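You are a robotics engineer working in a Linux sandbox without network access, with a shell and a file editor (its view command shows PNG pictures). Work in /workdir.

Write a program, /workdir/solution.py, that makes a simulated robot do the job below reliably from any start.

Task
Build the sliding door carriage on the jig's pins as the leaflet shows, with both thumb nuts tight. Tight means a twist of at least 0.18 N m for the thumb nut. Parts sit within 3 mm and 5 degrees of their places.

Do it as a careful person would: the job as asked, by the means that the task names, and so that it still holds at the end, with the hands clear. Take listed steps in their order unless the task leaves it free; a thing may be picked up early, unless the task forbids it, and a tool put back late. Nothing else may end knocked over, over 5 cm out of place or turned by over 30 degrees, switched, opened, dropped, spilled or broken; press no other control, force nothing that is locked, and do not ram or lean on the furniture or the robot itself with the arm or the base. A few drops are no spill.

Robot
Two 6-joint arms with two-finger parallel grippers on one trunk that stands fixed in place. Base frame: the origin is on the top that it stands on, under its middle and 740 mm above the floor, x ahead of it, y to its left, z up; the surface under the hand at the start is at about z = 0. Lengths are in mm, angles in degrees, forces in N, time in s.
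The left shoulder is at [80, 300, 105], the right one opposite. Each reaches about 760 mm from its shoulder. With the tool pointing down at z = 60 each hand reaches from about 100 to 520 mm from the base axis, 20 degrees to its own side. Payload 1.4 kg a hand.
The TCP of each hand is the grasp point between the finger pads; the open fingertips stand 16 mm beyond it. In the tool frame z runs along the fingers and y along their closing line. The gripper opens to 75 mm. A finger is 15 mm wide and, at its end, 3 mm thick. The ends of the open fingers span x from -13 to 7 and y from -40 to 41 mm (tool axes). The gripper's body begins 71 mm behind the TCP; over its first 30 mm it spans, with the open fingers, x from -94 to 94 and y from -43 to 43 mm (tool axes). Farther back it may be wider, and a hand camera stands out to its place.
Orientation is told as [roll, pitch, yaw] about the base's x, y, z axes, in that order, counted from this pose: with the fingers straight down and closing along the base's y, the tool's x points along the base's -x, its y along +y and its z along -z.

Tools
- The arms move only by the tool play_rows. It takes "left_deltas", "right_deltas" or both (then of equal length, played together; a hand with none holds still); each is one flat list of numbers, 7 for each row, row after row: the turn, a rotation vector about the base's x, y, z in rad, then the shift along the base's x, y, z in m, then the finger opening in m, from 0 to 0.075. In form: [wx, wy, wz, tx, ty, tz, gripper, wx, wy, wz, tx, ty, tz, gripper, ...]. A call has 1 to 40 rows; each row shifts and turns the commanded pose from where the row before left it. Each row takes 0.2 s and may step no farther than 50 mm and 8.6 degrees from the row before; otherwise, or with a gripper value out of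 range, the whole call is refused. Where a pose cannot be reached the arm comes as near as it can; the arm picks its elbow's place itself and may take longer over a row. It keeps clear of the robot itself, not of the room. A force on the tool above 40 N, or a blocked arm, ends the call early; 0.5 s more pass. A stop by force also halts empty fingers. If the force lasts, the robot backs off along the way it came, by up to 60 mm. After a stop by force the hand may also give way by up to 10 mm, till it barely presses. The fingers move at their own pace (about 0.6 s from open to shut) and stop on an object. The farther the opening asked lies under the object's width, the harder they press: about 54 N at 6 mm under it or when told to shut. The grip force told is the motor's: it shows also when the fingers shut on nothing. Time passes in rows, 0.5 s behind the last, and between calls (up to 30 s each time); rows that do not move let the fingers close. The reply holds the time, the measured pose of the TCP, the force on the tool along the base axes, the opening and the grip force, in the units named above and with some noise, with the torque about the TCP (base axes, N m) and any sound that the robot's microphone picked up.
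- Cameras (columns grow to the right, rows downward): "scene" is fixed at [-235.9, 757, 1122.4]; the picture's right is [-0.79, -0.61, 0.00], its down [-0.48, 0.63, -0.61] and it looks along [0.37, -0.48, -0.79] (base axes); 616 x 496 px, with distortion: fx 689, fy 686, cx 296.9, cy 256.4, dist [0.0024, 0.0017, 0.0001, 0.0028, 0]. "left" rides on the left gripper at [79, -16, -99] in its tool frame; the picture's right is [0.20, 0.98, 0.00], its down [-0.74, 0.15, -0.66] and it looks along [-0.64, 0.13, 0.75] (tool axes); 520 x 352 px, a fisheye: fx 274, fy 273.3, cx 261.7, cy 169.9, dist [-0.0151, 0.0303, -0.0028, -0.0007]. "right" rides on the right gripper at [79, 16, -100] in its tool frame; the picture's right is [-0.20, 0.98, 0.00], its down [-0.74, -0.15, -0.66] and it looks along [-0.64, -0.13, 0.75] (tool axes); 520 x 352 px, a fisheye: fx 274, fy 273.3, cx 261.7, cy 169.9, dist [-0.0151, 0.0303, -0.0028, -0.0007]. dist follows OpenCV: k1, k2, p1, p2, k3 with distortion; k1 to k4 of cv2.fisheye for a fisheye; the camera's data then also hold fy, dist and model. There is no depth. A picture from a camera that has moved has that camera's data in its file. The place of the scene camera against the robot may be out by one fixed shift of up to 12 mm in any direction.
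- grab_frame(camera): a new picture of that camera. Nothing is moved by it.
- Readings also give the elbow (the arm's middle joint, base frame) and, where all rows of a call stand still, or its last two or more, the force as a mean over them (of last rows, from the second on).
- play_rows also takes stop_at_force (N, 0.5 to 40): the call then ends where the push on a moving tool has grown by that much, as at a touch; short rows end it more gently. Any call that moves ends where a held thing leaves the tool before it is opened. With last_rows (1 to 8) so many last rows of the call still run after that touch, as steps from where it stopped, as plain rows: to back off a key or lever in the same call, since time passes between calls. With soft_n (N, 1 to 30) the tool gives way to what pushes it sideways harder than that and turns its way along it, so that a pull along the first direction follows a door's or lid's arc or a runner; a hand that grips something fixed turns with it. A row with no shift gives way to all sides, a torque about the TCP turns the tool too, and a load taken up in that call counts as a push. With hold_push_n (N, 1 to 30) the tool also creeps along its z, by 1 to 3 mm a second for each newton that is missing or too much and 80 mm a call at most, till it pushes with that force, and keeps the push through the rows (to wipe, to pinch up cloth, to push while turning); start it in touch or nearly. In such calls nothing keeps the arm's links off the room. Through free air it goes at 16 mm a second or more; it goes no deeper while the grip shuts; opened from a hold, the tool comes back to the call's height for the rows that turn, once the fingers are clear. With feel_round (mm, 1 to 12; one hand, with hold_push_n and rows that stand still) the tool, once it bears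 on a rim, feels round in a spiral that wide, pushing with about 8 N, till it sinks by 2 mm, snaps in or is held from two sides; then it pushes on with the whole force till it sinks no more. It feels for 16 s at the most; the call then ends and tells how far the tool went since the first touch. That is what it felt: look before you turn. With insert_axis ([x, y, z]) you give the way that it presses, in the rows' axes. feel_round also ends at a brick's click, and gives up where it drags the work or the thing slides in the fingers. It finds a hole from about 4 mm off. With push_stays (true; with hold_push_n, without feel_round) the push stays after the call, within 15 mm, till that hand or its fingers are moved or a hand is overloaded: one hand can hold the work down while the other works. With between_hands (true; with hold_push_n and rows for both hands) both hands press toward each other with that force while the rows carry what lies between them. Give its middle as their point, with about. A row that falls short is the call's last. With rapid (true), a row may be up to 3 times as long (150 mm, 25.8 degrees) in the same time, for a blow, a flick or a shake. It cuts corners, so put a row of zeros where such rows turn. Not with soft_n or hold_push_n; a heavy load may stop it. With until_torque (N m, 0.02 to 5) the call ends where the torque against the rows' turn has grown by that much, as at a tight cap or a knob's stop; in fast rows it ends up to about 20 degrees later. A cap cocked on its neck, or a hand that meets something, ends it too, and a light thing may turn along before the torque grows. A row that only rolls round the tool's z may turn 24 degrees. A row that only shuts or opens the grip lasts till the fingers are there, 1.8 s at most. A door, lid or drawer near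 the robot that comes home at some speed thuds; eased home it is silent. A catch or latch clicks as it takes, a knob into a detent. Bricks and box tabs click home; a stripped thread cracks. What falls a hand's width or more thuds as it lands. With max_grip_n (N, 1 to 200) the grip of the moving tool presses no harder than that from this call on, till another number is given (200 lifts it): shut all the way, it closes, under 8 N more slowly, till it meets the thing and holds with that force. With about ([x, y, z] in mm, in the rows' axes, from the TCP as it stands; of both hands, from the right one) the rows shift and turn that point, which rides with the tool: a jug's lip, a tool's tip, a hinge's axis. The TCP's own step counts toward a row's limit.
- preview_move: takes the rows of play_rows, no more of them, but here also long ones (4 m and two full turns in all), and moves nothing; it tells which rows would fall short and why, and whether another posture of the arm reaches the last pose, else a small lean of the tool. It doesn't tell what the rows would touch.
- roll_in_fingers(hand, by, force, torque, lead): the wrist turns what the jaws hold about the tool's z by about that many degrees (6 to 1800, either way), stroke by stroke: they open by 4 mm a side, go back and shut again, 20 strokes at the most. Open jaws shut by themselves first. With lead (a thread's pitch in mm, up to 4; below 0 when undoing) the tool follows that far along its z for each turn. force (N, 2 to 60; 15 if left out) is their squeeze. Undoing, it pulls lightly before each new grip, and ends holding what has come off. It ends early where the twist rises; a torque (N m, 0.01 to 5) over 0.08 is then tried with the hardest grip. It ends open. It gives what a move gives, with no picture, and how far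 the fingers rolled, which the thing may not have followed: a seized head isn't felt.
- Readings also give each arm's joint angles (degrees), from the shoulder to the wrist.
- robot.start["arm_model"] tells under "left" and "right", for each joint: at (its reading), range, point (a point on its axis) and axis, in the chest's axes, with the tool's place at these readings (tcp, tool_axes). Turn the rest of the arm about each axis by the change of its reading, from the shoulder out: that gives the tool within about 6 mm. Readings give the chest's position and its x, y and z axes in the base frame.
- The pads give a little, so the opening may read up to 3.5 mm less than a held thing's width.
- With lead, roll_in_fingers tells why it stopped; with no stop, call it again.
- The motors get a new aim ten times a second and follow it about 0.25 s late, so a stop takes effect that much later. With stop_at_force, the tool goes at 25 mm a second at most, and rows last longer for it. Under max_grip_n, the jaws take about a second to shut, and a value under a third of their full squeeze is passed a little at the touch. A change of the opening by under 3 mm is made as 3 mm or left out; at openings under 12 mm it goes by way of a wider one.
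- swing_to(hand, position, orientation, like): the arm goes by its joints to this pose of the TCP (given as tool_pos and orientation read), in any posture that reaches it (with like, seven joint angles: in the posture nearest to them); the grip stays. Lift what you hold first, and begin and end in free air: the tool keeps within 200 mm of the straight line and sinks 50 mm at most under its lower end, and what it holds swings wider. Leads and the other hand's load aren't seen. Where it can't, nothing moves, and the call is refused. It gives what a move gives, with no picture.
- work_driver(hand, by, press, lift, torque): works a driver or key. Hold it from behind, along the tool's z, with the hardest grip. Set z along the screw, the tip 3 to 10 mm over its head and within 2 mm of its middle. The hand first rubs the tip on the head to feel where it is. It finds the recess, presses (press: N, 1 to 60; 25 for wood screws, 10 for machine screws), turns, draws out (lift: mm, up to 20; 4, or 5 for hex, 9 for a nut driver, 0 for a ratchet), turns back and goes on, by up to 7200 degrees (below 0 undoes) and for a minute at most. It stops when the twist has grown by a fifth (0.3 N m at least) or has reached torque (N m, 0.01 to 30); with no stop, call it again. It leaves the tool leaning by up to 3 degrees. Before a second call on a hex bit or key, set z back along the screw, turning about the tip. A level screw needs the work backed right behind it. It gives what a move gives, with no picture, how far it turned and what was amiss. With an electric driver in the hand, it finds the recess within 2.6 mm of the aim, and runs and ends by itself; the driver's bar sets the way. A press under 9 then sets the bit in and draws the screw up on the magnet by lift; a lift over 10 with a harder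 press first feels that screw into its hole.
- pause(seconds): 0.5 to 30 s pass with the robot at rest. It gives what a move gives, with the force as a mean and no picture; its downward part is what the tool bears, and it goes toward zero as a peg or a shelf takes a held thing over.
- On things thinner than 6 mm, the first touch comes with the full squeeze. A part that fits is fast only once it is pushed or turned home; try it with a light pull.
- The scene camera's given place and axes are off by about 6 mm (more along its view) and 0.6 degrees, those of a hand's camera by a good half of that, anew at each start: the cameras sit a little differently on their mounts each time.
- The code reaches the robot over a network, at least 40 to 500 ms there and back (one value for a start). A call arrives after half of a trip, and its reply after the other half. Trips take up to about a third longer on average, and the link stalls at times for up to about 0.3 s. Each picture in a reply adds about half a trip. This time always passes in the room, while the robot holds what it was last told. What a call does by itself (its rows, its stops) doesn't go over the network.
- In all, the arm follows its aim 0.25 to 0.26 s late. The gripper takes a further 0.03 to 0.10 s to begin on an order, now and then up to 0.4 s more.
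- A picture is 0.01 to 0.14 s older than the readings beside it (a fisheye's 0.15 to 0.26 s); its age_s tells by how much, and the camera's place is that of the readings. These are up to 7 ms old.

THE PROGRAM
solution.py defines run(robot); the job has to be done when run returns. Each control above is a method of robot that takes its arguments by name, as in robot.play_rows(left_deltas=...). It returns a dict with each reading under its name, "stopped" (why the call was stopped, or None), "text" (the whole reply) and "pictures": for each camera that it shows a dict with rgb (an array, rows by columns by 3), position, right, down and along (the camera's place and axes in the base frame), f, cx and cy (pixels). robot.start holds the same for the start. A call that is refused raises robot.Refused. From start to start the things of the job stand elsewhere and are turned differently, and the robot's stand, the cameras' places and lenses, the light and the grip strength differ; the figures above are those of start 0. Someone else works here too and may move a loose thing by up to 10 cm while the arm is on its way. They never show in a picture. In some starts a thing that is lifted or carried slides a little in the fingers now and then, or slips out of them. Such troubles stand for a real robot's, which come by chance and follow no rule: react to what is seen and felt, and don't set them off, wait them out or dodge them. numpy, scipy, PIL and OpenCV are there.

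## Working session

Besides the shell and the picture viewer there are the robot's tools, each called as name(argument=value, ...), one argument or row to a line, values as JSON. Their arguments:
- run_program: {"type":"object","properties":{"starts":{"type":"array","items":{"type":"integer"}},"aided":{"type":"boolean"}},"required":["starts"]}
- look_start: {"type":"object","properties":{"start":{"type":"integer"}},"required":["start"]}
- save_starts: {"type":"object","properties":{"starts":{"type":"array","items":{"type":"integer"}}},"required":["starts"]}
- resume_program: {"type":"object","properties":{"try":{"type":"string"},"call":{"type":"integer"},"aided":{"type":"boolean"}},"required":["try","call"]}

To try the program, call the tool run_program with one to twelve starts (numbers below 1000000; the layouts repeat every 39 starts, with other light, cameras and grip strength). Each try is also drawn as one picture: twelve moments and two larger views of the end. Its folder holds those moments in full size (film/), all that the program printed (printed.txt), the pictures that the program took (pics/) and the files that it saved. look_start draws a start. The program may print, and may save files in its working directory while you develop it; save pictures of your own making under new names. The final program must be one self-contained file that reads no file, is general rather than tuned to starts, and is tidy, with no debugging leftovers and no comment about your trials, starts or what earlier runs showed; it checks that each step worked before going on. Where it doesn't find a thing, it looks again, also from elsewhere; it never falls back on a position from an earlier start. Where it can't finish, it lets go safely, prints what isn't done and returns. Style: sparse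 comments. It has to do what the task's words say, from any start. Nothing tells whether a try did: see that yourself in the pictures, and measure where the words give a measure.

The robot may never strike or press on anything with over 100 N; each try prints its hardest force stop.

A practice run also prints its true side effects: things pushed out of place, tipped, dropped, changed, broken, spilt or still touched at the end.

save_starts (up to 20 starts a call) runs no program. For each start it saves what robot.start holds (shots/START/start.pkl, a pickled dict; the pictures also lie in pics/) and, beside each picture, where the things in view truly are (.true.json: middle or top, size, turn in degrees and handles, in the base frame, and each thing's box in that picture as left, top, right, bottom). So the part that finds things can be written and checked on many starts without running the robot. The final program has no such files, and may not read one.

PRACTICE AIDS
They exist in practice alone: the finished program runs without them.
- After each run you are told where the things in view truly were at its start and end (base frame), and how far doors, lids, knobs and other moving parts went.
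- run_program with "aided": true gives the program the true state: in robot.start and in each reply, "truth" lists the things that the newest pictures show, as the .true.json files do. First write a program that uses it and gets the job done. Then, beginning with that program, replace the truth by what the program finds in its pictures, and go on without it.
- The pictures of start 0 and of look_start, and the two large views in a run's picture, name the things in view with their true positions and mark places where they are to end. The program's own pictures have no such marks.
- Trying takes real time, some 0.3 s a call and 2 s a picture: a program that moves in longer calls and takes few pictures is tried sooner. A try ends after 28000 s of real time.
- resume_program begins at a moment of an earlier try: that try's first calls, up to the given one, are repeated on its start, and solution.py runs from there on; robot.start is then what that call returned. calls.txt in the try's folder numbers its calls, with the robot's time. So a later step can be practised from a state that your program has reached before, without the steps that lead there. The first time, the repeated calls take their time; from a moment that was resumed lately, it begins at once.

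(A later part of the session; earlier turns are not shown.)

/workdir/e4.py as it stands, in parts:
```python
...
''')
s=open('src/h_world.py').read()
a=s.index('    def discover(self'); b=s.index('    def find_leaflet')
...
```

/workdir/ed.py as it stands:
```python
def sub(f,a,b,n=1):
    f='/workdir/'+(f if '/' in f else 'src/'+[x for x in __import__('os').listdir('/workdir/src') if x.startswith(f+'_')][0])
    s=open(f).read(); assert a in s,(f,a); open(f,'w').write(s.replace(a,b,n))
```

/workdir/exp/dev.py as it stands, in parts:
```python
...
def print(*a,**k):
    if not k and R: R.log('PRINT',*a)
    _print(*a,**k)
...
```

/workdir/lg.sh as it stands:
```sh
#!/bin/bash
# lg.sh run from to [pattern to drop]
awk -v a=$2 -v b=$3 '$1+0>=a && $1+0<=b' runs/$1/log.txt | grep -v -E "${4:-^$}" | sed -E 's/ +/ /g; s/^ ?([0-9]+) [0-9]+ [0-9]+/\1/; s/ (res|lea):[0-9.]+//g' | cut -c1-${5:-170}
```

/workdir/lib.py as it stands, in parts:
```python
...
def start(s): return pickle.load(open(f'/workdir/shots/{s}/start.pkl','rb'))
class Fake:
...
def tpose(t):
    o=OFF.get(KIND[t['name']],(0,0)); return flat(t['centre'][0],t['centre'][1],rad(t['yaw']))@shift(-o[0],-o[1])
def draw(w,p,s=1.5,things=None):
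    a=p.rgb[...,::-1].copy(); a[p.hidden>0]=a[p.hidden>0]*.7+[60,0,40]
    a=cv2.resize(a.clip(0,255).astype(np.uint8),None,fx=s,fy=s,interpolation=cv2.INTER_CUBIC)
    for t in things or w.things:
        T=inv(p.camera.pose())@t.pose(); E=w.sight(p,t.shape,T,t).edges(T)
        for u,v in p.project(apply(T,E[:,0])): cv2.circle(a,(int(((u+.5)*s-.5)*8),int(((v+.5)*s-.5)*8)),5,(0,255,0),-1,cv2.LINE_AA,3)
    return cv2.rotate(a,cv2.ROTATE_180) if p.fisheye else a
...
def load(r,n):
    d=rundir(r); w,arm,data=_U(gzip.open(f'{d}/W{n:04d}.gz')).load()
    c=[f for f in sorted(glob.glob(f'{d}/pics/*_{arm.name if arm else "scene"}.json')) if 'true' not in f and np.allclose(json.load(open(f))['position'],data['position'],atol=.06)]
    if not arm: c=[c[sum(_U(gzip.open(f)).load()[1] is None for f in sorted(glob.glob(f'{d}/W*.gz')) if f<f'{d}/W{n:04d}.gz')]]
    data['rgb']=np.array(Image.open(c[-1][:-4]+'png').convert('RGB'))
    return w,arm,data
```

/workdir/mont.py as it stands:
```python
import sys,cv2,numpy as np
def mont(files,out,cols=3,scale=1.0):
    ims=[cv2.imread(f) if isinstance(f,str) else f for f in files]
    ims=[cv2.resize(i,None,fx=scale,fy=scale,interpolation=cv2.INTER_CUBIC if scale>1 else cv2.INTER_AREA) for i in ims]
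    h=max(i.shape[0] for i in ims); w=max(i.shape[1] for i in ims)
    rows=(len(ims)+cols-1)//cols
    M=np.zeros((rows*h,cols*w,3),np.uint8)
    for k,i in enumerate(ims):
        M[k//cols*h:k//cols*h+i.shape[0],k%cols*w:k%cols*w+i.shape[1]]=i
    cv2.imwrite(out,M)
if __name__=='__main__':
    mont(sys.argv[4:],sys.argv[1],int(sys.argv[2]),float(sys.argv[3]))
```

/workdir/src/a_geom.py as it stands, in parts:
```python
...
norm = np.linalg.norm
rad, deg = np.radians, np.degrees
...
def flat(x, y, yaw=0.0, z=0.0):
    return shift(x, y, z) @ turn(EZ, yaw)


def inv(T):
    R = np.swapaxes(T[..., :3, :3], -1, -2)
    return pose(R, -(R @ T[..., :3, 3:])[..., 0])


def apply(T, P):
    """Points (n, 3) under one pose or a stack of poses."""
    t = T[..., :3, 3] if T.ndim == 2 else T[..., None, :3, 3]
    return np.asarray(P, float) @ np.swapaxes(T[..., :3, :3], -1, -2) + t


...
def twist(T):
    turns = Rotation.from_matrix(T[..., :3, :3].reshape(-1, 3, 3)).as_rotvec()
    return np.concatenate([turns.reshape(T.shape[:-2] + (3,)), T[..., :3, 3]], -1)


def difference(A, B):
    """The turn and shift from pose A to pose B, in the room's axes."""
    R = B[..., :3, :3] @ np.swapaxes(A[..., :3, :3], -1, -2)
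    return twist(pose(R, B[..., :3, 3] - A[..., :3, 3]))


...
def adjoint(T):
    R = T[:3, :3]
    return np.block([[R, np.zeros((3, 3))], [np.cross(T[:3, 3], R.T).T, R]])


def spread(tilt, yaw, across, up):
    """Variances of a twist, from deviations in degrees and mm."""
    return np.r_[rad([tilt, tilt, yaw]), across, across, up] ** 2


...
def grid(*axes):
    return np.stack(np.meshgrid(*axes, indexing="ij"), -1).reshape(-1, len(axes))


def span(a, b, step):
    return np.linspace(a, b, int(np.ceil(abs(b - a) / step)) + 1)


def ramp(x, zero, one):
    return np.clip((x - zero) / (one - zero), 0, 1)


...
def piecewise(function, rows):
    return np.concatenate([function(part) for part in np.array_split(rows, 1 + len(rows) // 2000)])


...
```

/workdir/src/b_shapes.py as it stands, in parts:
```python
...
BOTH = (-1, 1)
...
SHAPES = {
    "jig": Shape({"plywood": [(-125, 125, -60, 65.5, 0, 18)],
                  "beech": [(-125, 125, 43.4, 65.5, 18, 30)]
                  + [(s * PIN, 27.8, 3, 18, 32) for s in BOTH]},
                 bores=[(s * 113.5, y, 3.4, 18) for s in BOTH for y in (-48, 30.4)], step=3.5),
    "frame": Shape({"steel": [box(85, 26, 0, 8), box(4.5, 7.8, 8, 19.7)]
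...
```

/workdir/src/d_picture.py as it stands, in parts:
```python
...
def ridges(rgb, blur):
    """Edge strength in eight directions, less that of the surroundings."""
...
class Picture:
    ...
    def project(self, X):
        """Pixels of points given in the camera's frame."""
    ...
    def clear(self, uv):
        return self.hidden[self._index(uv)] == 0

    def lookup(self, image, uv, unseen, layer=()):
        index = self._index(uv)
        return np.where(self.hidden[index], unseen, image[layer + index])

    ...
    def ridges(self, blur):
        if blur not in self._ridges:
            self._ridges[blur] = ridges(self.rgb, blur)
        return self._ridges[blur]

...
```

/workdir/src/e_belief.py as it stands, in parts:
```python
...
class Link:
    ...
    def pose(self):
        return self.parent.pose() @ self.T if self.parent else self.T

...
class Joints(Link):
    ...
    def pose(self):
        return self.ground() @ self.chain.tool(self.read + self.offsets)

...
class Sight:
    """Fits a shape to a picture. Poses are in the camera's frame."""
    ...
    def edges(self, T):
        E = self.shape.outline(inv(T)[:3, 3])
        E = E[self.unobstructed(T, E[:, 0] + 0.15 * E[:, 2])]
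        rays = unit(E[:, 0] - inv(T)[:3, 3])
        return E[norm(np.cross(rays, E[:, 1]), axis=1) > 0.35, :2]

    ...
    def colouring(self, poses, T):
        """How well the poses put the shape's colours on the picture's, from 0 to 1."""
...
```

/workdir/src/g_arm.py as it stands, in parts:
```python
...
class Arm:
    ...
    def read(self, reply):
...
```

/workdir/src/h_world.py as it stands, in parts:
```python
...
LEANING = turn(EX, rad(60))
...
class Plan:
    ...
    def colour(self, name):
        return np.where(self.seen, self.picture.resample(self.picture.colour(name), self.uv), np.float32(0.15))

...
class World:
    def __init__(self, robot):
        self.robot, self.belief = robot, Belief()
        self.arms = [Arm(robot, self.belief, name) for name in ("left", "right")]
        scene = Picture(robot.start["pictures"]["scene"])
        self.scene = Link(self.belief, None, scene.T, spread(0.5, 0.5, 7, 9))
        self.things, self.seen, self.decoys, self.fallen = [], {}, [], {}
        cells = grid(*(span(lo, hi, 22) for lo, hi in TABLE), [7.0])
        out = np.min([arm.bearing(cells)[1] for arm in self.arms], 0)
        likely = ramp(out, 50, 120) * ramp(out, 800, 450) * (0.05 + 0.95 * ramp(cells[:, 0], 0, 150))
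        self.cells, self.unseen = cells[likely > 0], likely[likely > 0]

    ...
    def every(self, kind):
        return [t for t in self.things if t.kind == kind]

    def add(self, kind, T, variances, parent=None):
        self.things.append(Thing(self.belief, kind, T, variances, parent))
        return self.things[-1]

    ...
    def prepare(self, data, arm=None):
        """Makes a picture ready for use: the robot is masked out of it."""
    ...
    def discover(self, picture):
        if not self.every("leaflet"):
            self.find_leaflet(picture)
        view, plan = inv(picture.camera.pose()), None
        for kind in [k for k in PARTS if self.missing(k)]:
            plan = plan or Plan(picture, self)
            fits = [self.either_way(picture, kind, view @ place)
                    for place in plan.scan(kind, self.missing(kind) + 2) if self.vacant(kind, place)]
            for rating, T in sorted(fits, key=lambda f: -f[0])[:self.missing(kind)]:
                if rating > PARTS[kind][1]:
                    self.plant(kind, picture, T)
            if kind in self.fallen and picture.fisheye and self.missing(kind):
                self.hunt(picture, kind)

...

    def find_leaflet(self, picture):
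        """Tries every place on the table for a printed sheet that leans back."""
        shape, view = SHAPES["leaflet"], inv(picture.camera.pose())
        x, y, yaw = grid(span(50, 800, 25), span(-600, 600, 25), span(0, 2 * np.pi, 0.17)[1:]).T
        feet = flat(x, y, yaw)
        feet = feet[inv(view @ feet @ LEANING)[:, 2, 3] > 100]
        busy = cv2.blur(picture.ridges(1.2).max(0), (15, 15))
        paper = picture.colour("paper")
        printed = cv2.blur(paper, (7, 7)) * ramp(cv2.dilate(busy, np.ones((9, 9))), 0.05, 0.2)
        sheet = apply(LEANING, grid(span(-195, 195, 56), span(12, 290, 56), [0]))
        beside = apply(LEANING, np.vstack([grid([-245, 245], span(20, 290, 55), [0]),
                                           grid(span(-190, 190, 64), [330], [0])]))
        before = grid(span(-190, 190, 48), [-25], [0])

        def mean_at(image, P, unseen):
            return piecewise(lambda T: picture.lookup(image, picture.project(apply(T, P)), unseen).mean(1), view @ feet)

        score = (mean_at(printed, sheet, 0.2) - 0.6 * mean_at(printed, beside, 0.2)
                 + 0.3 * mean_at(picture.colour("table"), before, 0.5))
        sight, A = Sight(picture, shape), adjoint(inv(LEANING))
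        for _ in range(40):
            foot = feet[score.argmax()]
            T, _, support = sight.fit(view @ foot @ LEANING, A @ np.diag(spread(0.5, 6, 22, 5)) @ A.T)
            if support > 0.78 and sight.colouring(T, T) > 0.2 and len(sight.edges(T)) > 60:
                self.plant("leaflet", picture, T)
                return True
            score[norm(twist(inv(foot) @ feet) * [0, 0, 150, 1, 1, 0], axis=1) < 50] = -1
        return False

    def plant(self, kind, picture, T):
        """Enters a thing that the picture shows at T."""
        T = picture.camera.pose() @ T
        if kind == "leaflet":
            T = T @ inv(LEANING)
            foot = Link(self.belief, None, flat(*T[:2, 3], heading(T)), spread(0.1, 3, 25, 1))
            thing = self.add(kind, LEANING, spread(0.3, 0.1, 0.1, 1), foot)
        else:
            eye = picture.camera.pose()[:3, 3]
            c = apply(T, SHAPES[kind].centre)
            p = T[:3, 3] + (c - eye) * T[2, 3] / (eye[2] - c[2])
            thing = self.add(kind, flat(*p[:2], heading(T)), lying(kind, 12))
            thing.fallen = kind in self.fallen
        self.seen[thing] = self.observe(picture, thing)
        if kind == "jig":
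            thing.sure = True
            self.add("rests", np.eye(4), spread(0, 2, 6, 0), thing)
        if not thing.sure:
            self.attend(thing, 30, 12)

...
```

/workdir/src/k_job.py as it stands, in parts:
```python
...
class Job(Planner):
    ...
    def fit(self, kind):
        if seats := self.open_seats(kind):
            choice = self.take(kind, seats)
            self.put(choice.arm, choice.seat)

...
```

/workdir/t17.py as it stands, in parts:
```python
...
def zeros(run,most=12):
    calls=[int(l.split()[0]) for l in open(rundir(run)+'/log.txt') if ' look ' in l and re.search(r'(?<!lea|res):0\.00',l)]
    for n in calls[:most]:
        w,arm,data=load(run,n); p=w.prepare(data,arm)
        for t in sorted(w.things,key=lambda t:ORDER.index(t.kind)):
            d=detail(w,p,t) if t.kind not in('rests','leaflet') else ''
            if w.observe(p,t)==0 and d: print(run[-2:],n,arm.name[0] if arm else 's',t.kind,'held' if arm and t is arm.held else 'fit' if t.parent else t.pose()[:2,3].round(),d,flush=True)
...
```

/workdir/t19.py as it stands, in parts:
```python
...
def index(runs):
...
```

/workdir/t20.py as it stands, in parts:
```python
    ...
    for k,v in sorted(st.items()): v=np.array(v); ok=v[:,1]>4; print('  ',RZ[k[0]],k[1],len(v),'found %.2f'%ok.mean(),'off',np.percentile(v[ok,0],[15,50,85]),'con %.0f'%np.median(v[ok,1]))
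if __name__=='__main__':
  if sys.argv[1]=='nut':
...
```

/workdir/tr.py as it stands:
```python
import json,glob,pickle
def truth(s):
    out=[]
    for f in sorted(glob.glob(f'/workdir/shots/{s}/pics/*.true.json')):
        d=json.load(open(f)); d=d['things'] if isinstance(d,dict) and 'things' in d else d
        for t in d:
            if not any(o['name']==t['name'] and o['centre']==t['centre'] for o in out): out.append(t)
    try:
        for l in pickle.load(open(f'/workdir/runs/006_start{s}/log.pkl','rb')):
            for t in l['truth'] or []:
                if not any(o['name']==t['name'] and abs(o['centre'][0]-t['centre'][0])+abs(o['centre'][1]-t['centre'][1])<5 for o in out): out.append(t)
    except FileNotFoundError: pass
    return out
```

View /workdir/v/m.png

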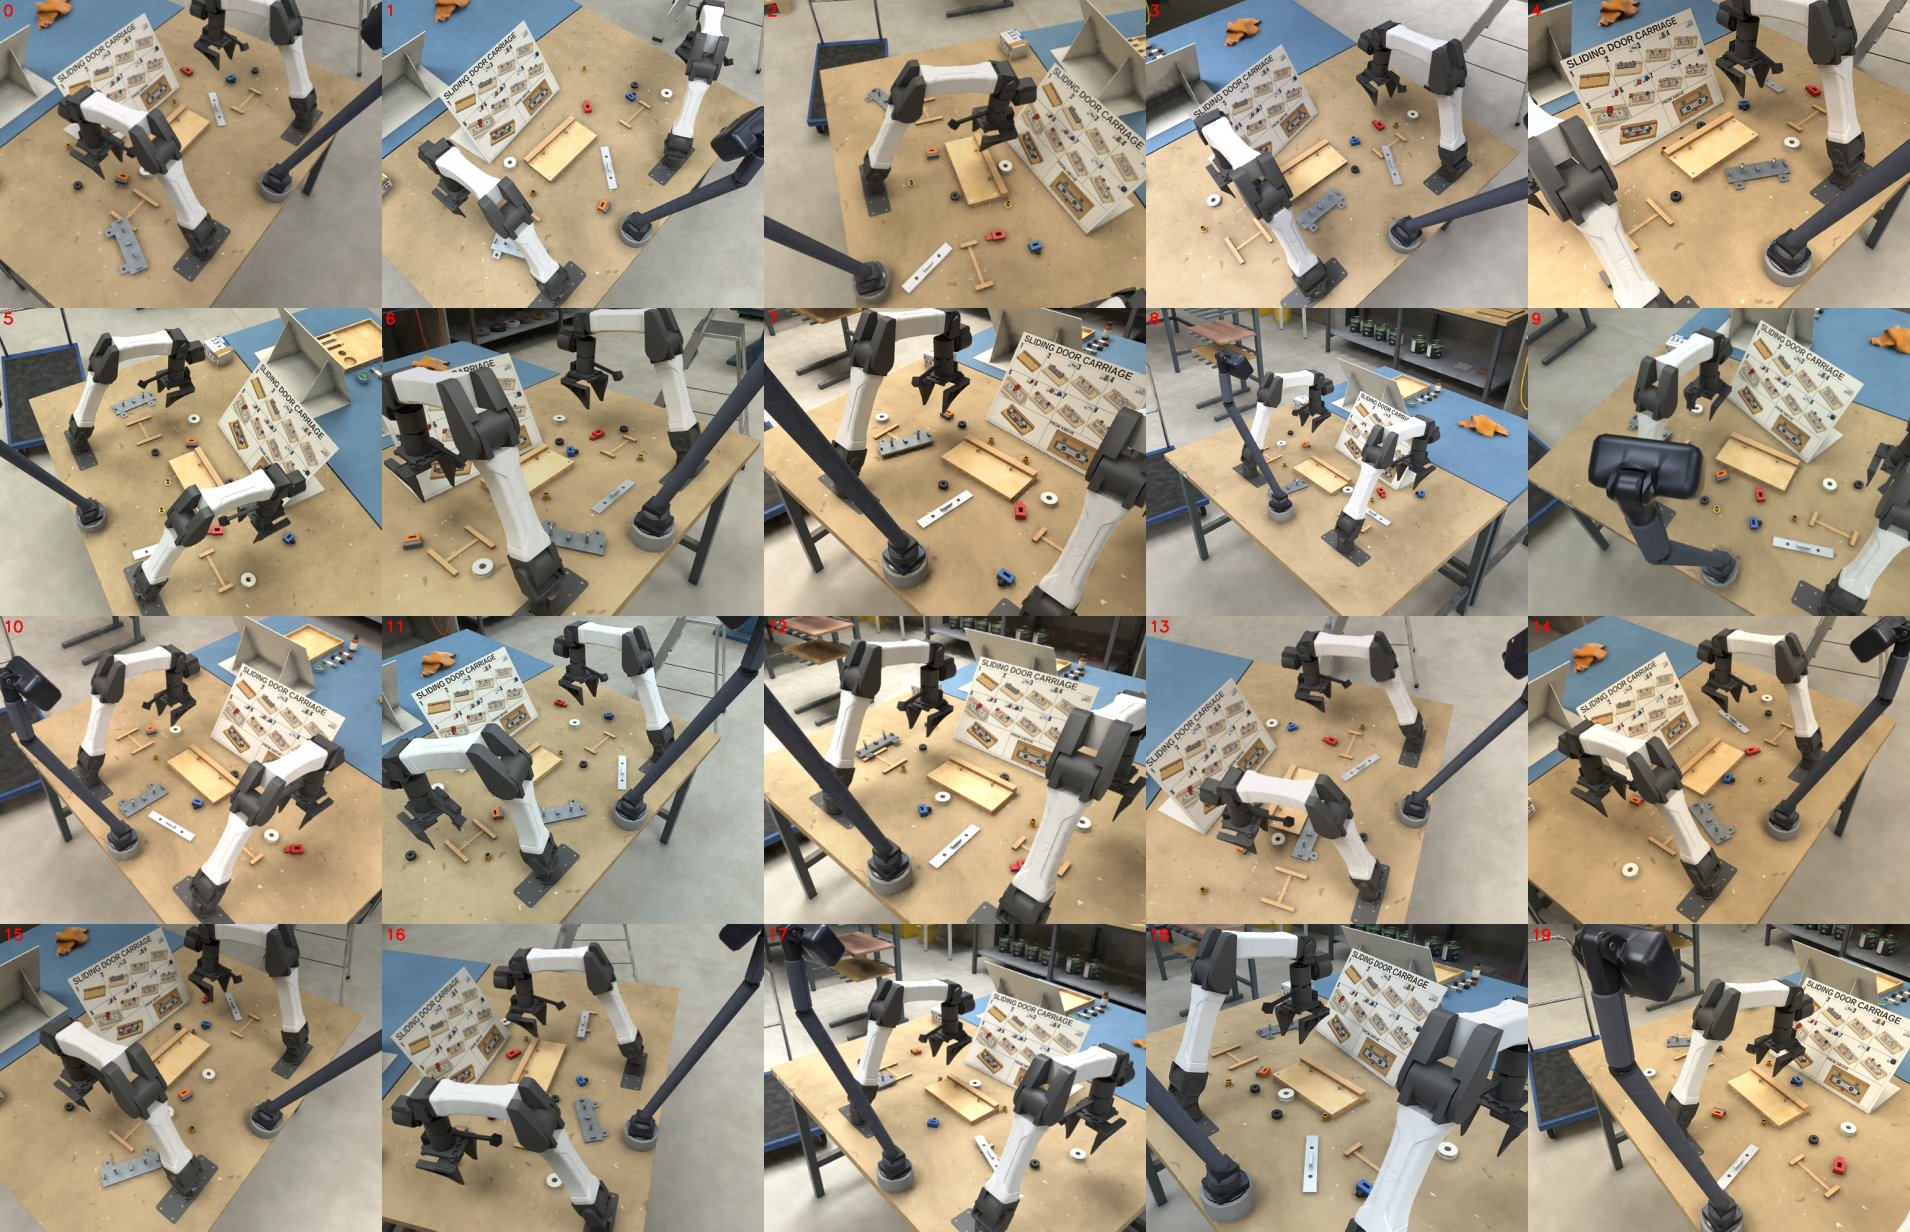

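View /workdir/v/m2.png

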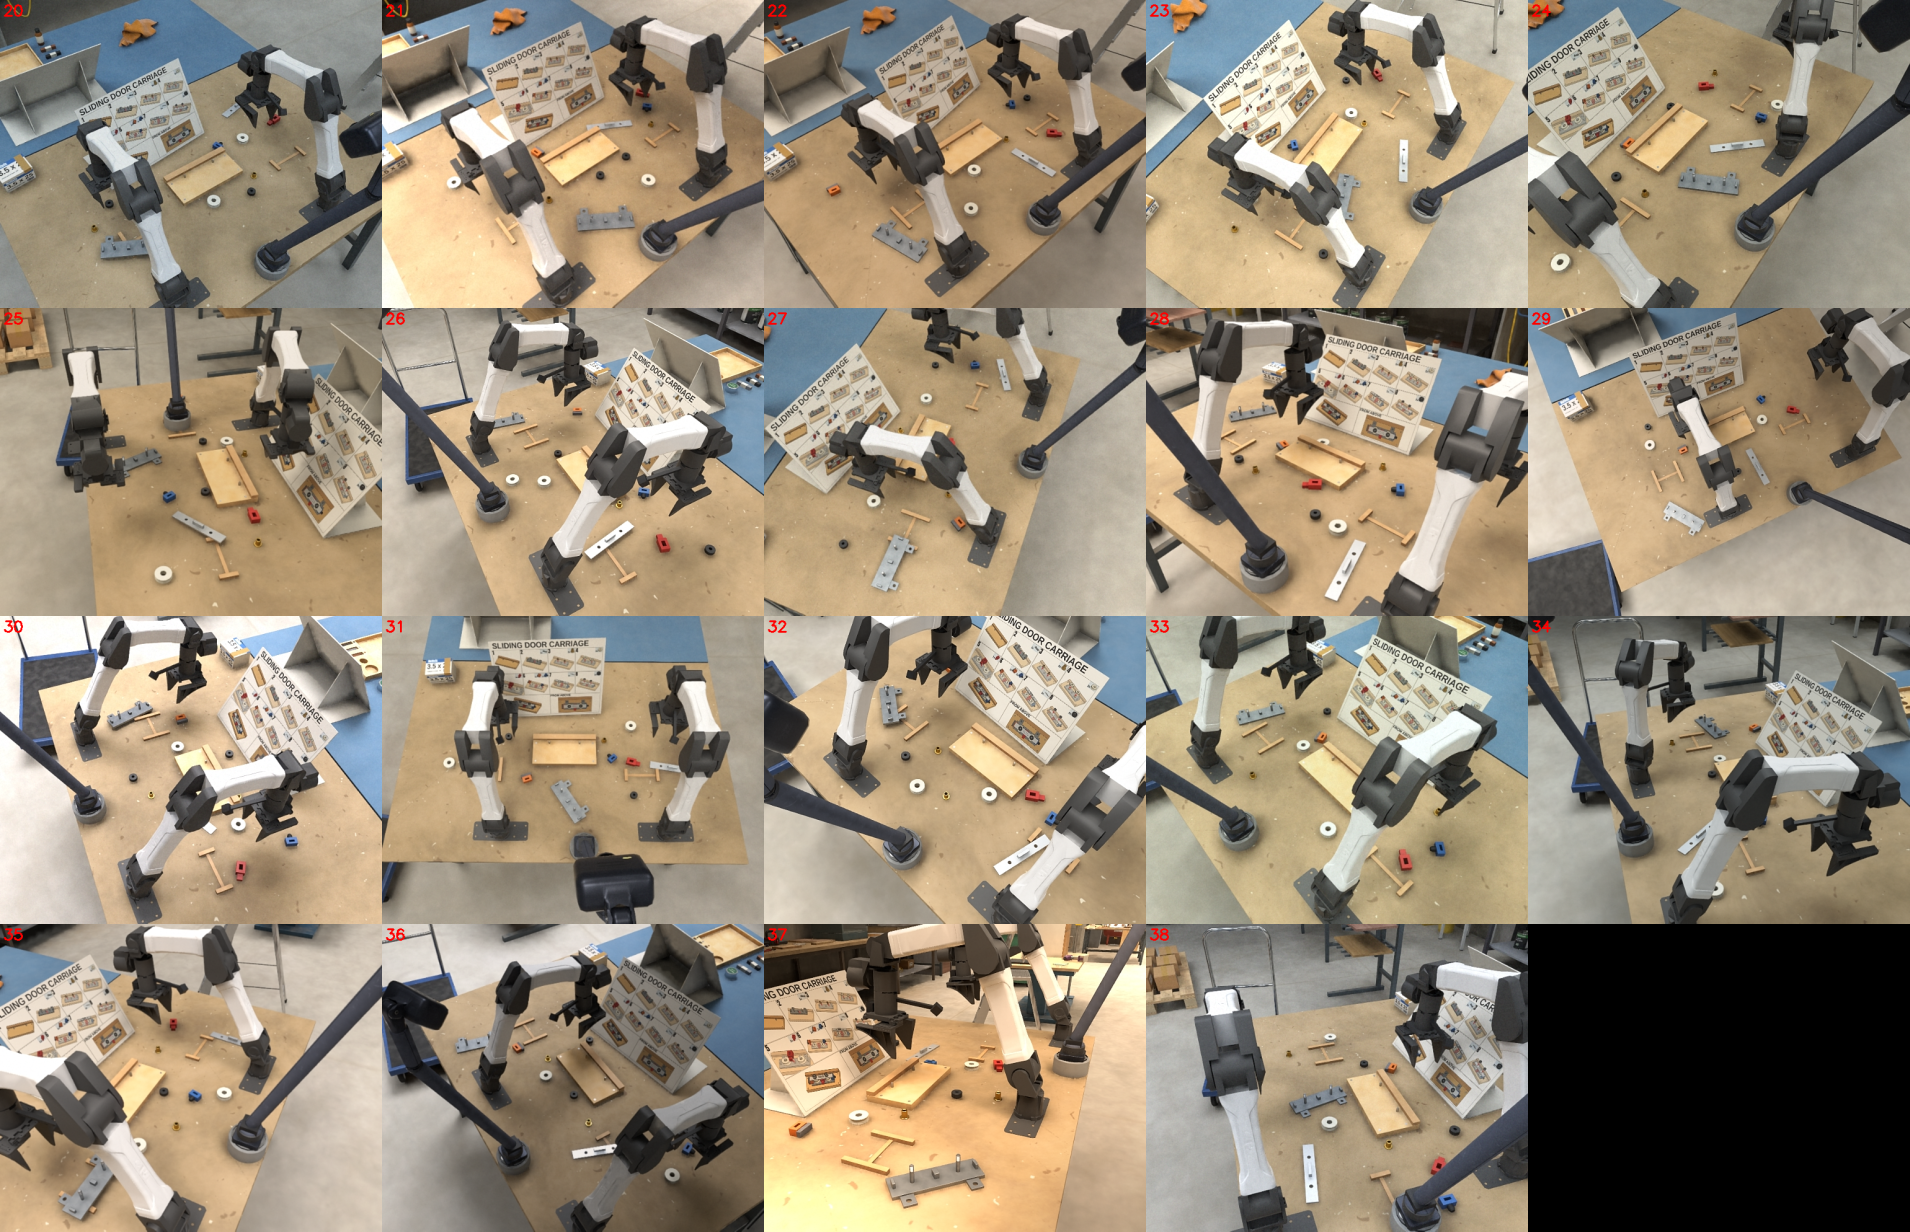

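```bash
cd /workdir; export OMP_NUM_THREADS=1 OPENBLAS_NUM_THREADS=1; cat > t30.py <<'E'
from lib import *
def cands(self,picture,n=40):
        shape, view = SHAPES["leaflet"], inv(picture.camera.pose())
        x, y, yaw = grid(span(50, 800, 25), span(-600, 600, 25), span(0, 2 * np.pi, 0.17)[1:]).T
        feet = flat(x, y, yaw)
        feet = feet[inv(view @ feet @ LEANING)[:, 2, 3] > 100]
        busy = cv2.blur(picture.ridges(1.2).max(0), (15, 15))
        paper = picture.colour("paper")
        printed = cv2.blur(paper, (7, 7)) * ramp(cv2.dilate(busy, np.ones((9, 9))), 0.05, 0.2)
        sheet = apply(LEANING, grid(span(-195, 195, 56), span(12, 290, 56), [0]))
        beside = apply(LEANING, np.vstack([grid([-245, 245], span(20, 290, 55), [0]), grid(span(-190, 190, 64), [330], [0])]))
        before = grid(span(-190, 190, 48), [-25], [0])
        def mean_at(image, P, unseen):
            return piecewise(lambda T: picture.lookup(image, picture.project(apply(T, P)), unseen).mean(1), view @ feet)
        score = (mean_at(printed, sheet, 0.2) - 0.6 * mean_at(printed, beside, 0.2) + 0.3 * mean_at(picture.colour("table"), before, 0.5))
        sight, A = Sight(picture, shape), adjoint(inv(LEANING))
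        inner=grid(span(-190,190,15),span(15,285,15),[0])
        for i in range(n):
            foot = feet[score.argmax()]
            T, inf, support = sight.fit(view @ foot @ LEANING, A @ np.diag(spread(0.5, 6, 22, 5)) @ A.T)
            uv=picture.project(apply(T,inner)); ok=picture.clear(uv)
            if ok.any() and support>.55:
                E=sight.edges(T)
                yield i,picture.camera.pose()@T@inv(LEANING),support,sight.colouring(T,T),picture.lookup(printed,uv[ok],0).mean(),picture.lookup(busy,uv[ok],0).mean(),ok.mean(),len(E),(np.abs(E[:,1,0])>.9).sum(),(np.abs(E[:,1,1])>.9).sum()
            score[norm(twist(inv(foot) @ feet) * [0, 0, 150, 1, 1, 0], axis=1) < 50] = -1
def report(tag,s,w,p):
    l=[t for t in truth(s) if t['name']=='leaflet']
    Tt=tpose(l[0]) if l else None
    good=[];bad=[]
    for i,T,*v in cands(w,p):
        e=difference(Tt,T) if l else np.zeros(6)
        (good if norm(e[3:5])<45 and abs(e[2])<.15 else bad).append((i,*v))
    f=lambda c:'#%d s%.2f c%.2f p%.2f b%.2f v%.2f %d/%d/%d'%c
    print(tag,'GOOD',f(max(good,key=lambda c:c[1])) if good else '-','| BAD',*[f(c)+';' for c in sorted(bad,key=lambda c:-c[1])[:2] if c[1]>.68],flush=True)
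if __name__=='__main__':
  for s in map(int,sys.argv[1:]):
    f=Fake(s); w=World(f)
    report('%d s'%s,s,w,w.prepare(f.start['pictures']['scene']))
E
(python3 t30.py $(seq 0 19) > a.txt & python3 t30.py $(seq 20 38) > b.txt; wait); cat a.txt b.txt; ./lg.sh 016_start8 0 12
```

```text
0 s GOOD #7 s0.98 c0.73 p0.72 b0.30 v0.65 145/102/41 | BAD
1 s GOOD #11 s0.98 c0.75 p0.66 b0.30 v1.00 225/129/93 | BAD #23 s0.78 c0.70 p0.63 b0.29 v0.88 164/119/43; #12 s0.77 c0.70 p0.63 b0.29 v0.88 164/119/43;
2 s GOOD #7 s0.91 c0.68 p0.56 b0.28 v0.98 179/111/66 | BAD
3 s GOOD #16 s0.96 c0.67 p0.61 b0.29 v0.76 148/114/33 | BAD #21 s0.72 c0.59 p0.56 b0.28 v0.88 156/121/33; #1 s0.68 c0.57 p0.53 b0.27 v0.94 160/123/35;
4 s GOOD #1 s0.99 c0.69 p0.57 b0.27 v0.98 193/125/67 | BAD #4 s0.82 c0.59 p0.50 b0.25 v0.92 180/113/65; #15 s0.82 c0.57 p0.50 b0.25 v0.93 180/113/65;
5 s GOOD #20 s0.91 c0.81 p0.72 b0.30 v0.78 181/108/71 | BAD
6 s GOOD #16 s0.96 c0.81 p0.66 b0.26 v0.15 72/40/31 | BAD
7 s GOOD #29 s0.98 c0.73 p0.59 b0.27 v0.90 108/76/31 | BAD #36 s0.70 c0.54 p0.41 b0.23 v0.92 150/79/68;
8 s GOOD - | BAD
9 s GOOD #9 s0.98 c0.67 p0.62 b0.29 v1.00 219/128/89 | BAD
10 s GOOD #28 s0.98 c0.72 p0.71 b0.30 v0.77 153/109/43 | BAD #2 s0.69 c0.61 p0.56 b0.27 v0.97 184/119/63;
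11 s GOOD #38 s0.96 c0.73 p0.65 b0.30 v0.92 173/102/69 | BAD #6 s0.87 c0.67 p0.66 b0.30 v0.94 178/104/72;
12 s GOOD #3 s0.95 c0.72 p0.63 b0.30 v0.92 129/81/47 | BAD #18 s0.68 c0.60 p0.55 b0.28 v0.96 155/82/70;
13 s GOOD #37 s0.98 c0.63 p0.55 b0.28 v0.85 186/99/85 | BAD
14 s GOOD #7 s0.98 c0.74 p0.73 b0.31 v0.64 133/99/32 | BAD
15 s GOOD #3 s0.97 c0.69 p0.62 b0.28 v0.99 201/124/75 | BAD #6 s0.79 c0.57 p0.52 b0.25 v0.96 177/103/72; #24 s0.69 c0.66 p0.61 b0.27 v0.82 156/112/43;
16 s GOOD #5 s0.98 c0.64 p0.64 b0.28 v0.92 173/114/57 | BAD #39 s0.77 c0.68 p0.62 b0.27 v0.76 134/90/43; #29 s0.72 c0.54 p0.54 b0.26 v0.96 191/118/71;
17 s GOOD #22 s0.95 c0.78 p0.68 b0.30 v0.79 162/113/47 | BAD #25 s0.84 c0.71 p0.62 b0.29 v0.81 145/115/29; #6 s0.83 c0.67 p0.61 b0.29 v0.76 142/107/34;
18 s GOOD #7 s0.98 c0.75 p0.65 b0.29 v0.98 142/83/56 | BAD #31 s0.94 c0.67 p0.65 b0.29 v0.99 146/82/61; #39 s0.94 c0.68 p0.65 b0.29 v0.99 146/82/61;
19 s GOOD #3 s0.97 c0.62 p0.52 b0.29 v0.87 157/110/46 | BAD #27 s0.80 c0.56 p0.51 b0.27 v0.85 137/97/39; #28 s0.76 c0.59 p0.51 b0.27 v0.86 137/97/39;
20 s GOOD #22 s0.98 c0.78 p0.71 b0.29 v0.79 151/113/37 | BAD #30 s0.69 c0.59 p0.55 b0.24 v0.99 196/124/70; #2 s0.68 c0.59 p0.55 b0.24 v0.99 195/124/69;
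21 s GOOD #21 s0.95 c0.69 p0.61 b0.29 v1.00 224/129/93 | BAD #30 s0.82 c0.61 p0.60 b0.29 v1.00 225/129/93;
22 s GOOD #6 s0.98 c0.74 p0.65 b0.29 v0.97 184/119/63 | BAD #13 s0.75 c0.70 p0.63 b0.29 v0.85 151/112/37;
23 s GOOD #7 s0.99 c0.78 p0.69 b0.31 v0.92 175/118/55 | BAD #13 s0.69 c0.57 p0.55 b0.27 v1.00 225/129/93; #26 s0.69 c0.57 p0.55 b0.27 v1.00 225/129/93;
24 s GOOD #35 s0.95 c0.73 p0.65 b0.27 v0.99 181/111/69 | BAD #4 s0.71 c0.56 p0.52 b0.24 v1.00 207/115/90; #21 s0.70 c0.55 p0.52 b0.24 v1.00 207/115/90;
25 s GOOD #32 s0.96 c0.65 p0.55 b0.28 v0.71 140/93/46 | BAD #21 s0.83 c0.63 p0.56 b0.27 v0.84 135/93/40; #13 s0.80 c0.63 p0.56 b0.26 v0.85 135/92/41;
26 s GOOD #4 s0.98 c0.67 p0.60 b0.31 v0.68 131/98/31 | BAD
27 s GOOD #39 s0.98 c0.77 p0.68 b0.29 v0.81 197/104/91 | BAD
28 s GOOD #5 s0.96 c0.72 p0.65 b0.29 v0.98 159/84/75 | BAD #38 s0.70 c0.67 p0.57 b0.27 v1.00 220/129/91; #12 s0.70 c0.58 p0.56 b0.27 v1.00 218/127/91;
29 s GOOD #27 s0.98 c0.57 p0.54 b0.29 v0.77 208/112/93 | BAD #4 s0.70 c0.46 p0.42 b0.24 v0.77 176/112/62;
30 s GOOD #9 s0.89 c0.76 p0.67 b0.30 v0.79 164/109/53 | BAD
31 s GOOD #5 s0.98 c0.72 p0.64 b0.30 v0.89 157/119/38 | BAD
32 s GOOD #0 s0.99 c0.75 p0.66 b0.28 v0.99 188/108/79 | BAD
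33 s GOOD #29 s0.98 c0.77 p0.68 b0.29 v0.78 142/108/33 | BAD #27 s0.94 c0.78 p0.68 b0.29 v0.82 146/110/35; #3 s0.93 c0.73 p0.68 b0.29 v0.82 145/109/35;
34 s GOOD #33 s0.96 c0.75 p0.71 b0.29 v0.76 155/102/50 | BAD
35 s GOOD #10 s0.98 c0.57 p0.49 b0.29 v0.80 122/90/31 | BAD
36 s GOOD #11 s0.94 c0.67 p0.58 b0.25 v0.99 211/127/81 | BAD
37 s GOOD #15 s0.95 c0.58 p0.48 b0.27 v0.86 106/70/35 | BAD #7 s0.89 c0.61 p0.50 b0.28 v0.63 129/65/62; #20 s0.88 c0.59 p0.50 b0.28 v0.63 129/65/62;
38 s GOOD #25 s0.94 c0.72 p0.58 b0.28 v0.39 69/35/33 | BAD #14 s0.82 c0.71 p0.59 b0.27 v0.45 31/31/0; #28 s0.80 c0.70 p0.59 b0.27 v0.44 34/33/1;
0 plant jig [293. 101. -0.] -90 
0 plant wheel [306. -53. -0.] 0 ?
0 look s jig:0.88 whe:0.86 
3 plant bar [ 278. -219. 0.] 91 
3 plant buffer [ 515. -280. 0.] 109 ?
3 look s jig:0.85 bar:0.86 buf:0.81 
4 plant wheel [318. 414. -0.] 0 
4 plant nut [416. 467. 0.] 0 
4 look l jig:0.88 whe:0.94 nut:0.87 
5 plant leaflet [ 534. -571. 0.] 180 
5 plant block [ 397. -171. 0.] -29 
5 plant nut [402. -95. 0.] 0 
5 plant bush [ 327. -184. -0.] 0 
5 look r bar:0.88 whe:0.95 blo:0.93 nut:0.89 bus:0.78 
10 look s jig:0.87 bar:0.83 blo:0.79 whe:0.83 
```

```bash
cd /workdir; export OMP_NUM_THREADS=1 OPENBLAS_NUM_THREADS=1; cat > t31.py <<'E'
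from t30 import *
out=[]
for n in (0,3,10,4,5):
    w,arm,d=load('016_start8',n); w.things=[t for t in w.things if t.kind!='leaflet']; p=w.prepare(d,arm); report(str(n),8,w,p)
    l=[t for t in truth(8) if t['name']=='leaflet'][0]
    th=w.add('leaflet',tpose(l)@LEANING,np.zeros(6)); a=draw(w,p,2,[th]); out.append(a[100:560,480:1020] if not arm else cv2.resize(a,(540,366)))
mont(out,'v/m.png',3,1)
E
python3 t31.py
```

```text
0 GOOD - | BAD
3 GOOD - | BAD #17 s0.68 c0.60 p0.72 b0.32 v0.66 136/100/34;
10 GOOD #10 s0.98 c0.80 p0.74 b0.33 v0.60 142/86/54 | BAD #13 s0.73 c0.76 p0.68 b0.33 v0.90 172/101/69;
4 GOOD #22 s0.92 c0.70 p0.64 b0.26 v0.47 48/32/16 | BAD #29 s0.85 c0.68 p0.63 b0.25 v0.51 37/37/0; #20 s0.85 c0.63 p0.59 b0.25 v0.36 59/29/29;
5 GOOD #10 s0.95 c0.70 p0.61 b0.27 v0.44 52/32/20 | BAD #11 s0.91 c0.64 p0.35 b0.17 v0.55 62/40/22; #8 s0.78 c0.66 p0.61 b0.26 v0.48 38/38/0;
```

View /workdir/v/m.png

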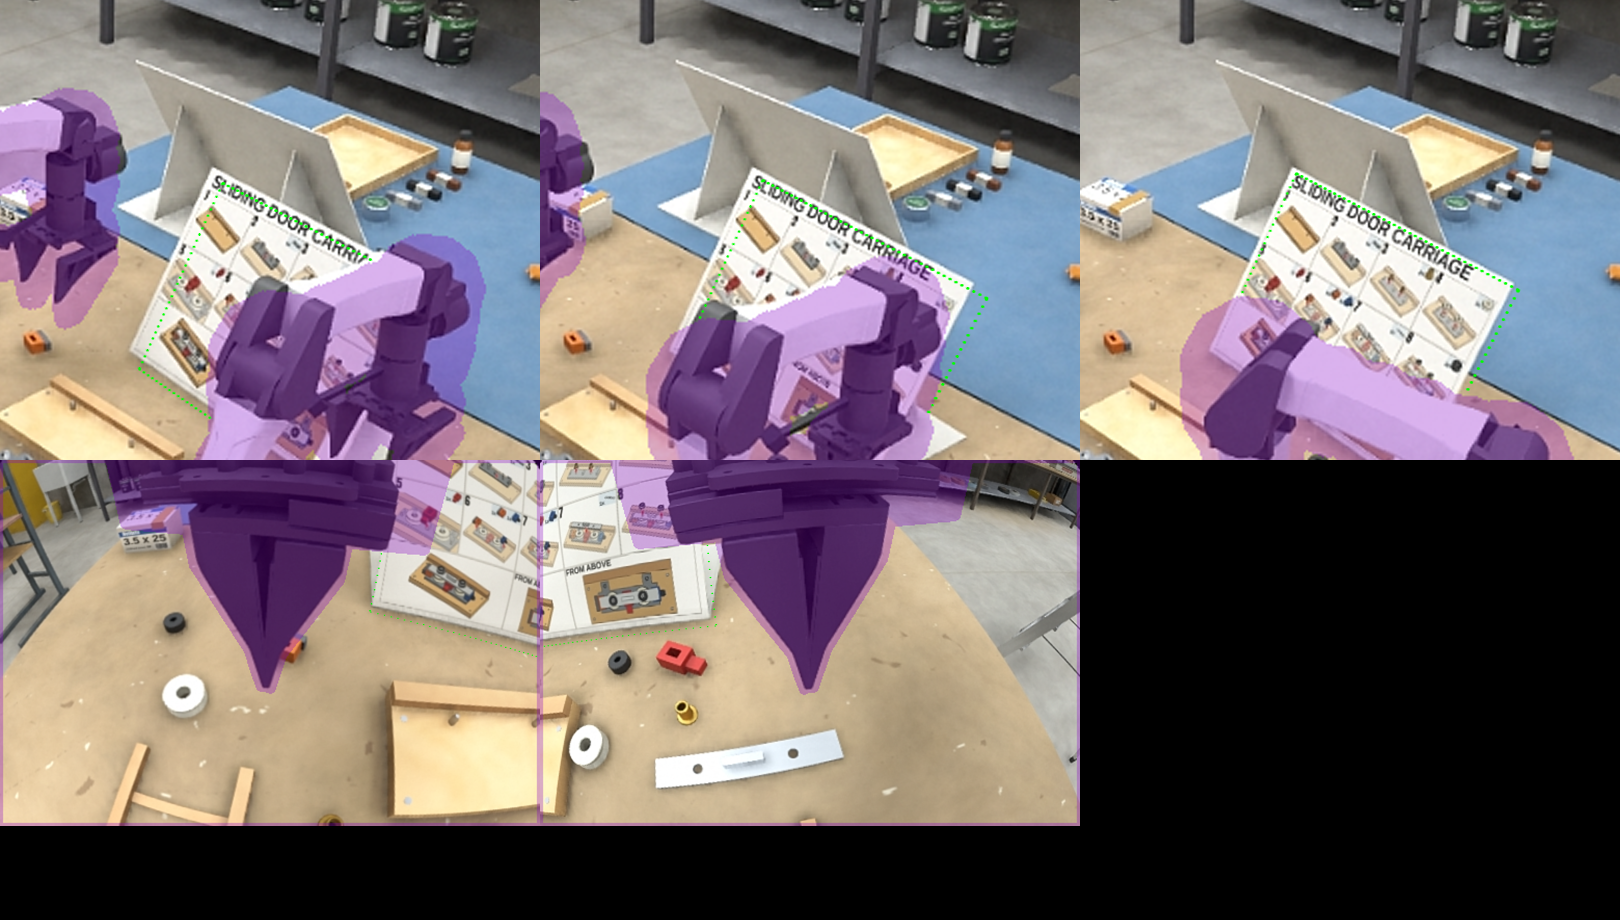

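```bash
cd /workdir; export OMP_NUM_THREADS=1 OPENBLAS_NUM_THREADS=1; cat > e1.py <<'E'
from ed import sub
s=open('src/h_world.py').read()
a=s.index('        sight, A = Sight(picture, shape), adjoint(inv(LEANING))'); b=s.index('    def plant(self')
s=s[:a]+'''        sight, A, fits = Sight(picture, shape), adjoint(inv(LEANING)), []
        for _ in range(50):
            foot = feet[score.argmax()]
            T, _, support = sight.fit(view @ foot @ LEANING, A @ np.diag(spread(1, 6, 22, 12)) @ A.T)
            uv = picture.project(apply(T, shape.patches["paper"]))
            if support > 0.86 and np.abs(sight.edges(T)[:, 1, :2]).sum(0).min() > 14 and picture.clear(uv).any():
                fits.append((support + min(picture.lookup(printed, uv[picture.clear(uv)], 0).mean(), 0.5), T))
            score[norm(twist(inv(foot) @ feet) * [0, 0, 150, 1, 1, 0], axis=1) < 50] = -1
        rating, T = max(fits, key=lambda f: f[0], default=(0, None))
        if rating > 1.34:
            self.things = [t for t in self.things if t.kind != "leaflet"]
            self.plant("leaflet", picture, T)

'''+s[b:]
open('src/h_world.py','w').write(s)
sub('h','''        if not self.every("leaflet"):
            self.find_leaflet(picture)
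''','''        if not any(picture.fisheye or self.seen[t] for t in self.every("leaflet")):
            self.find_leaflet(picture)
''')
E
python3 e1.py; cat > t31.py <<'E'
from lib import *
def rep(s,w,p):
    t0=time.time(); w.seen={}; w.find_leaflet(p); l=[t for t in truth(s) if t['name']=='leaflet']
    if not w.every('leaflet'): return 'none'
    if not l: return '?'
    e=difference(tpose(l[0]),w.every('leaflet')[0].parent.pose()); w.things=[]
    return '%.0f/%.0f%s'%(norm(e[3:5]),deg(e[2]),' !!!' if norm(e[3:5])>45 else '')
for s in map(int,sys.argv[1:]):
    f=Fake(s); o=[]; t0=time.time()
    for k in (None,0,1):
        w=World(f); arm=None if k is None else w.arms[k]
        o.append(rep(s,w,w.prepare(f.start['pictures'][arm.name if arm else 'scene'],arm)))
    if s==8:
        for n in (3,10,4,5):
            w,arm,d=load('016_start8',n); w.things=[]; o.append(rep(s,w,w.prepare(d,arm)))
    print(s,*o,'%.0fs'%(time.time()-t0),sep=' | ',flush=True)
E
(python3 t31.py $(seq 0 19) > a.txt & python3 t31.py $(seq 20 38) > b.txt; wait); paste a.txt b.txt | column -t -s$'\t'
```

```text
bash: column: command not found
```

```bash
cd /workdir; paste a.txt b.txt
```

```text
0 | 2/0 | none | none | 8s	20 | 16/1 | 13/-0 | none | 8s
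1 | 8/0 | 9/0 | none | 8s	21 | 21/-1 | 17/-1 | 38/-2 | 8s
2 | 5/1 | 13/5 | none | 8s	22 | 16/1 | 248/-2 !!! | none | 8s
3 | 9/-0 | 41/2 | 168/6 !!! | 8s	23 | 5/-0 | none | 11/2 | 9s
4 | 8/-1 | none | none | 8s	24 | 16/1 | 233/1 !!! | 238/-1 !!! | 8s
5 | 8/-1 | none | 79/-6 !!! | 8s	25 | 3/1 | none | none | 8s
6 | 6/-1 | none | none | 8s	26 | 18/1 | 8/0 | none | 8s
7 | 9/0 | none | none | 8s	27 | 6/0 | 331/1 !!! | none | 8s
8 | none | none | none | none | 21/0 | 18/4 | 72/-1 !!! | 19s	28 | 5/1 | 23/-3 | none | 8s
9 | 8/0 | none | none | 9s	29 | 11/-0 | none | none | 9s
10 | 10/-0 | none | none | 8s	30 | none | none | none | 8s
11 | 26/0 | 40/0 | none | 10s	31 | 15/-0 | none | none | 9s
12 | 24/1 | 30/2 | none | 9s	32 | 12/-0 | none | none | 10s
13 | 23/-0 | none | 56/-5 !!! | 9s	33 | 14/2 | none | none | 9s
14 | 16/-0 | none | 7/-2 | 8s	34 | ? | ? | none | 9s
15 | 6/-0 | 264/-1 !!! | 7/2 | 9s	35 | 8/1 | 40/3 | 31/-2 | 9s
16 | 14/-0 | none | none | 8s	36 | 12/1 | 9/-3 | none | 9s
17 | 17/0 | none | none | 9s	37 | 12/-0 | 1/0 | none | 8s
18 | 22/0 | none | none | 8s	38 | 4/0 | none | none | 8s
19 | 9/-0 | 26/4 | none | 8s	
```

```bash
cd /workdir; export OMP_NUM_THREADS=1 OPENBLAS_NUM_THREADS=1; cat > e1.py <<'E'
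from ed import sub
s=open('src/h_world.py').read()
a=s.index('    def find_leaflet(self'); b=s.index('    def plant(self')
s=s[:a]+'''    def find_leaflet(self, picture):
        """Tries every place on the table for a printed sheet that leans back."""
        shape, view = SHAPES["leaflet"], inv(picture.camera.pose())
        sheets = view @ flat(*grid(span(50, 800, 25), span(-600, 600, 25), span(0, 2 * np.pi, 0.17)[1:]).T) @ LEANING
        sheets = sheets[inv(sheets)[:, 2, 3] > 100]
        busy = cv2.dilate(cv2.blur(picture.ridges(1.2).max(0), (15, 15)), np.ones((9, 9)))
        printed = cv2.blur(picture.colour("paper"), (7, 7)) * ramp(busy, 0.05, 0.2)
        inside = grid(span(-195, 195, 56), span(12, 290, 56), [0])
        beside = [grid([s * 245], span(20, 290, 55), [0]) for s in BOTH] + [grid(span(-190, 190, 64), [330], [0])]
        before = apply(inv(LEANING), grid(span(-190, 190, 48), [-25], [0]))

        def level(image, poses, P, unseen):
            return piecewise(lambda T: picture.lookup(image, picture.project(apply(T, P)), unseen).mean(1), poses)

        score = (level(printed, sheets, inside, 0.3) - 0.6 * level(printed, sheets, np.vstack(beside), 0.2)
                 + 0.3 * level(picture.colour("table"), sheets, before, 0.5))
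        sight, A, fits = Sight(picture, shape), adjoint(inv(LEANING)), []
        for _ in range(50):
            best = sheets[score.argmax()]
            T, _, support = sight.fit(best, A @ np.diag(spread(0.7, 6, 22, 8)) @ A.T)
            if support > 0.8 and np.abs(sight.edges(T)[:, 1, :2]).sum(0).min() > 14:
                beyond = max(level(printed, T[None], P, 0)[0] for P in beside)
                fits.append((support + min(level(printed, T[None], inside, 0.45)[0], 0.48) - max(beyond - 0.25, 0), T))
            score[norm(twist(inv(best) @ sheets) * [0, 150, 150, 1, 1, 1], axis=1) < 50] = -1
        rating, T = max(fits, key=lambda f: f[0], default=(0, None))
        self.dbg=rating
        if rating > 1.33:
            self.things = [t for t in self.things if t.kind != "leaflet"]
            self.plant("leaflet", picture, T)

'''+s[b:]
open('src/h_world.py','w').write(s)
sub('h','''picture.fisheye or self.seen[t] for''','''picture.fisheye or (self.seen[t] or 0) > 0.85 for''')
E
python3 e1.py; sed -i "s/return 'none'/return '-(%.2f)'%w.dbg/; s/return '%.0f\/%.0f%s'%(/return '%.2f %.0f\/%.0f%s'%(w.dbg,/" t31.py
(python3 t31.py $(seq 0 19) > a.txt & python3 t31.py $(seq 20 38) > b.txt; wait); paste a.txt b.txt
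```

```text
0 | 1.46 2/0 | -(0.00) | -(0.00) | 8s	20 | 1.45 11/-0 | 1.40 15/-0 | -(0.00) | 8s
1 | 1.46 8/0 | 1.37 3/-0 | -(0.00) | 8s	21 | 1.43 21/-1 | 1.40 16/-1 | 1.36 210/-3 !!! | 9s
2 | 1.38 5/1 | 1.46 14/5 | -(0.00) | 8s	22 | 1.46 17/1 | 1.38 243/-2 !!! | -(0.00) | 9s
3 | 1.44 8/-0 | 1.43 44/2 | 1.34 165/6 !!! | 8s	23 | 1.47 5/-0 | 1.39 29/1 | 1.43 12/3 | 9s
4 | 1.47 8/-1 | -(1.30) | -(0.00) | 8s	24 | 1.41 16/1 | -(1.33) | 1.43 302/-0 !!! | 9s
5 | -(1.04) | -(0.00) | 1.44 19/-4 | 9s	25 | 1.44 5/1 | 1.43 146/4 !!! | -(1.29) | 9s
6 | 1.44 7/-1 | -(1.28) | -(0.00) | 8s	26 | 1.46 18/1 | 1.45 11/0 | -(0.00) | 10s
7 | 1.46 10/0 | 1.36 119/-4 !!! | -(1.32) | 8s	27 | 1.46 6/0 | 1.40 328/-0 !!! | -(1.32) | 9s
8 | -(1.20) | -(0.00) | -(1.14) | -(0.00) | 1.34 21/0 | 1.42 25/4 | 1.41 57/-1 !!! | 19s	28 | 1.44 5/1 | 1.45 6/-2 | -(0.00) | 9s
9 | 1.46 8/0 | -(0.00) | -(1.32) | 9s	29 | 1.46 11/-0 | -(0.00) | -(0.00) | 9s
10 | 1.46 9/-0 | 1.33 103/2 !!! | 1.37 117/-1 !!! | 9s	30 | -(1.12) | -(0.00) | -(0.00) | 9s
11 | 1.44 26/0 | 1.42 45/1 !!! | -(1.32) | 8s	31 | 1.34 15/-1 | -(1.31) | -(1.33) | 9s
12 | 1.43 25/1 | 1.45 30/2 | -(1.33) | 9s	32 | 1.47 12/-0 | -(0.00) | -(1.29) | 9s
13 | 1.46 22/-0 | -(0.00) | 1.35 55/-5 !!! | 9s	33 | 1.46 14/2 | -(0.00) | 1.36 112/2 !!! | 9s
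14 | 1.46 16/0 | 1.41 18/-3 | 1.45 7/-2 | 8s	34 | ? | -(1.31) | -(0.00) | 9s
15 | 1.45 6/-0 | 1.39 258/-1 !!! | -(0.00) | 9s	35 | 1.41 10/0 | 1.37 44/3 | 1.45 38/-2 | 9s
16 | 1.46 14/-0 | -(0.00) | -(1.10) | 8s	36 | 1.42 12/1 | 1.39 9/-3 | -(0.00) | 8s
17 | 1.43 17/0 | 1.36 325/-2 !!! | -(0.00) | 8s	37 | 1.43 12/-0 | 1.35 2/0 | -(0.00) | 7s
18 | 1.46 22/0 | -(0.00) | -(0.00) | 8s	38 | 1.42 5/0 | -(0.00) | -(0.00) | 8s
19 | 1.45 9/-0 | 1.45 11/3 | -(0.00) | 8s	
```

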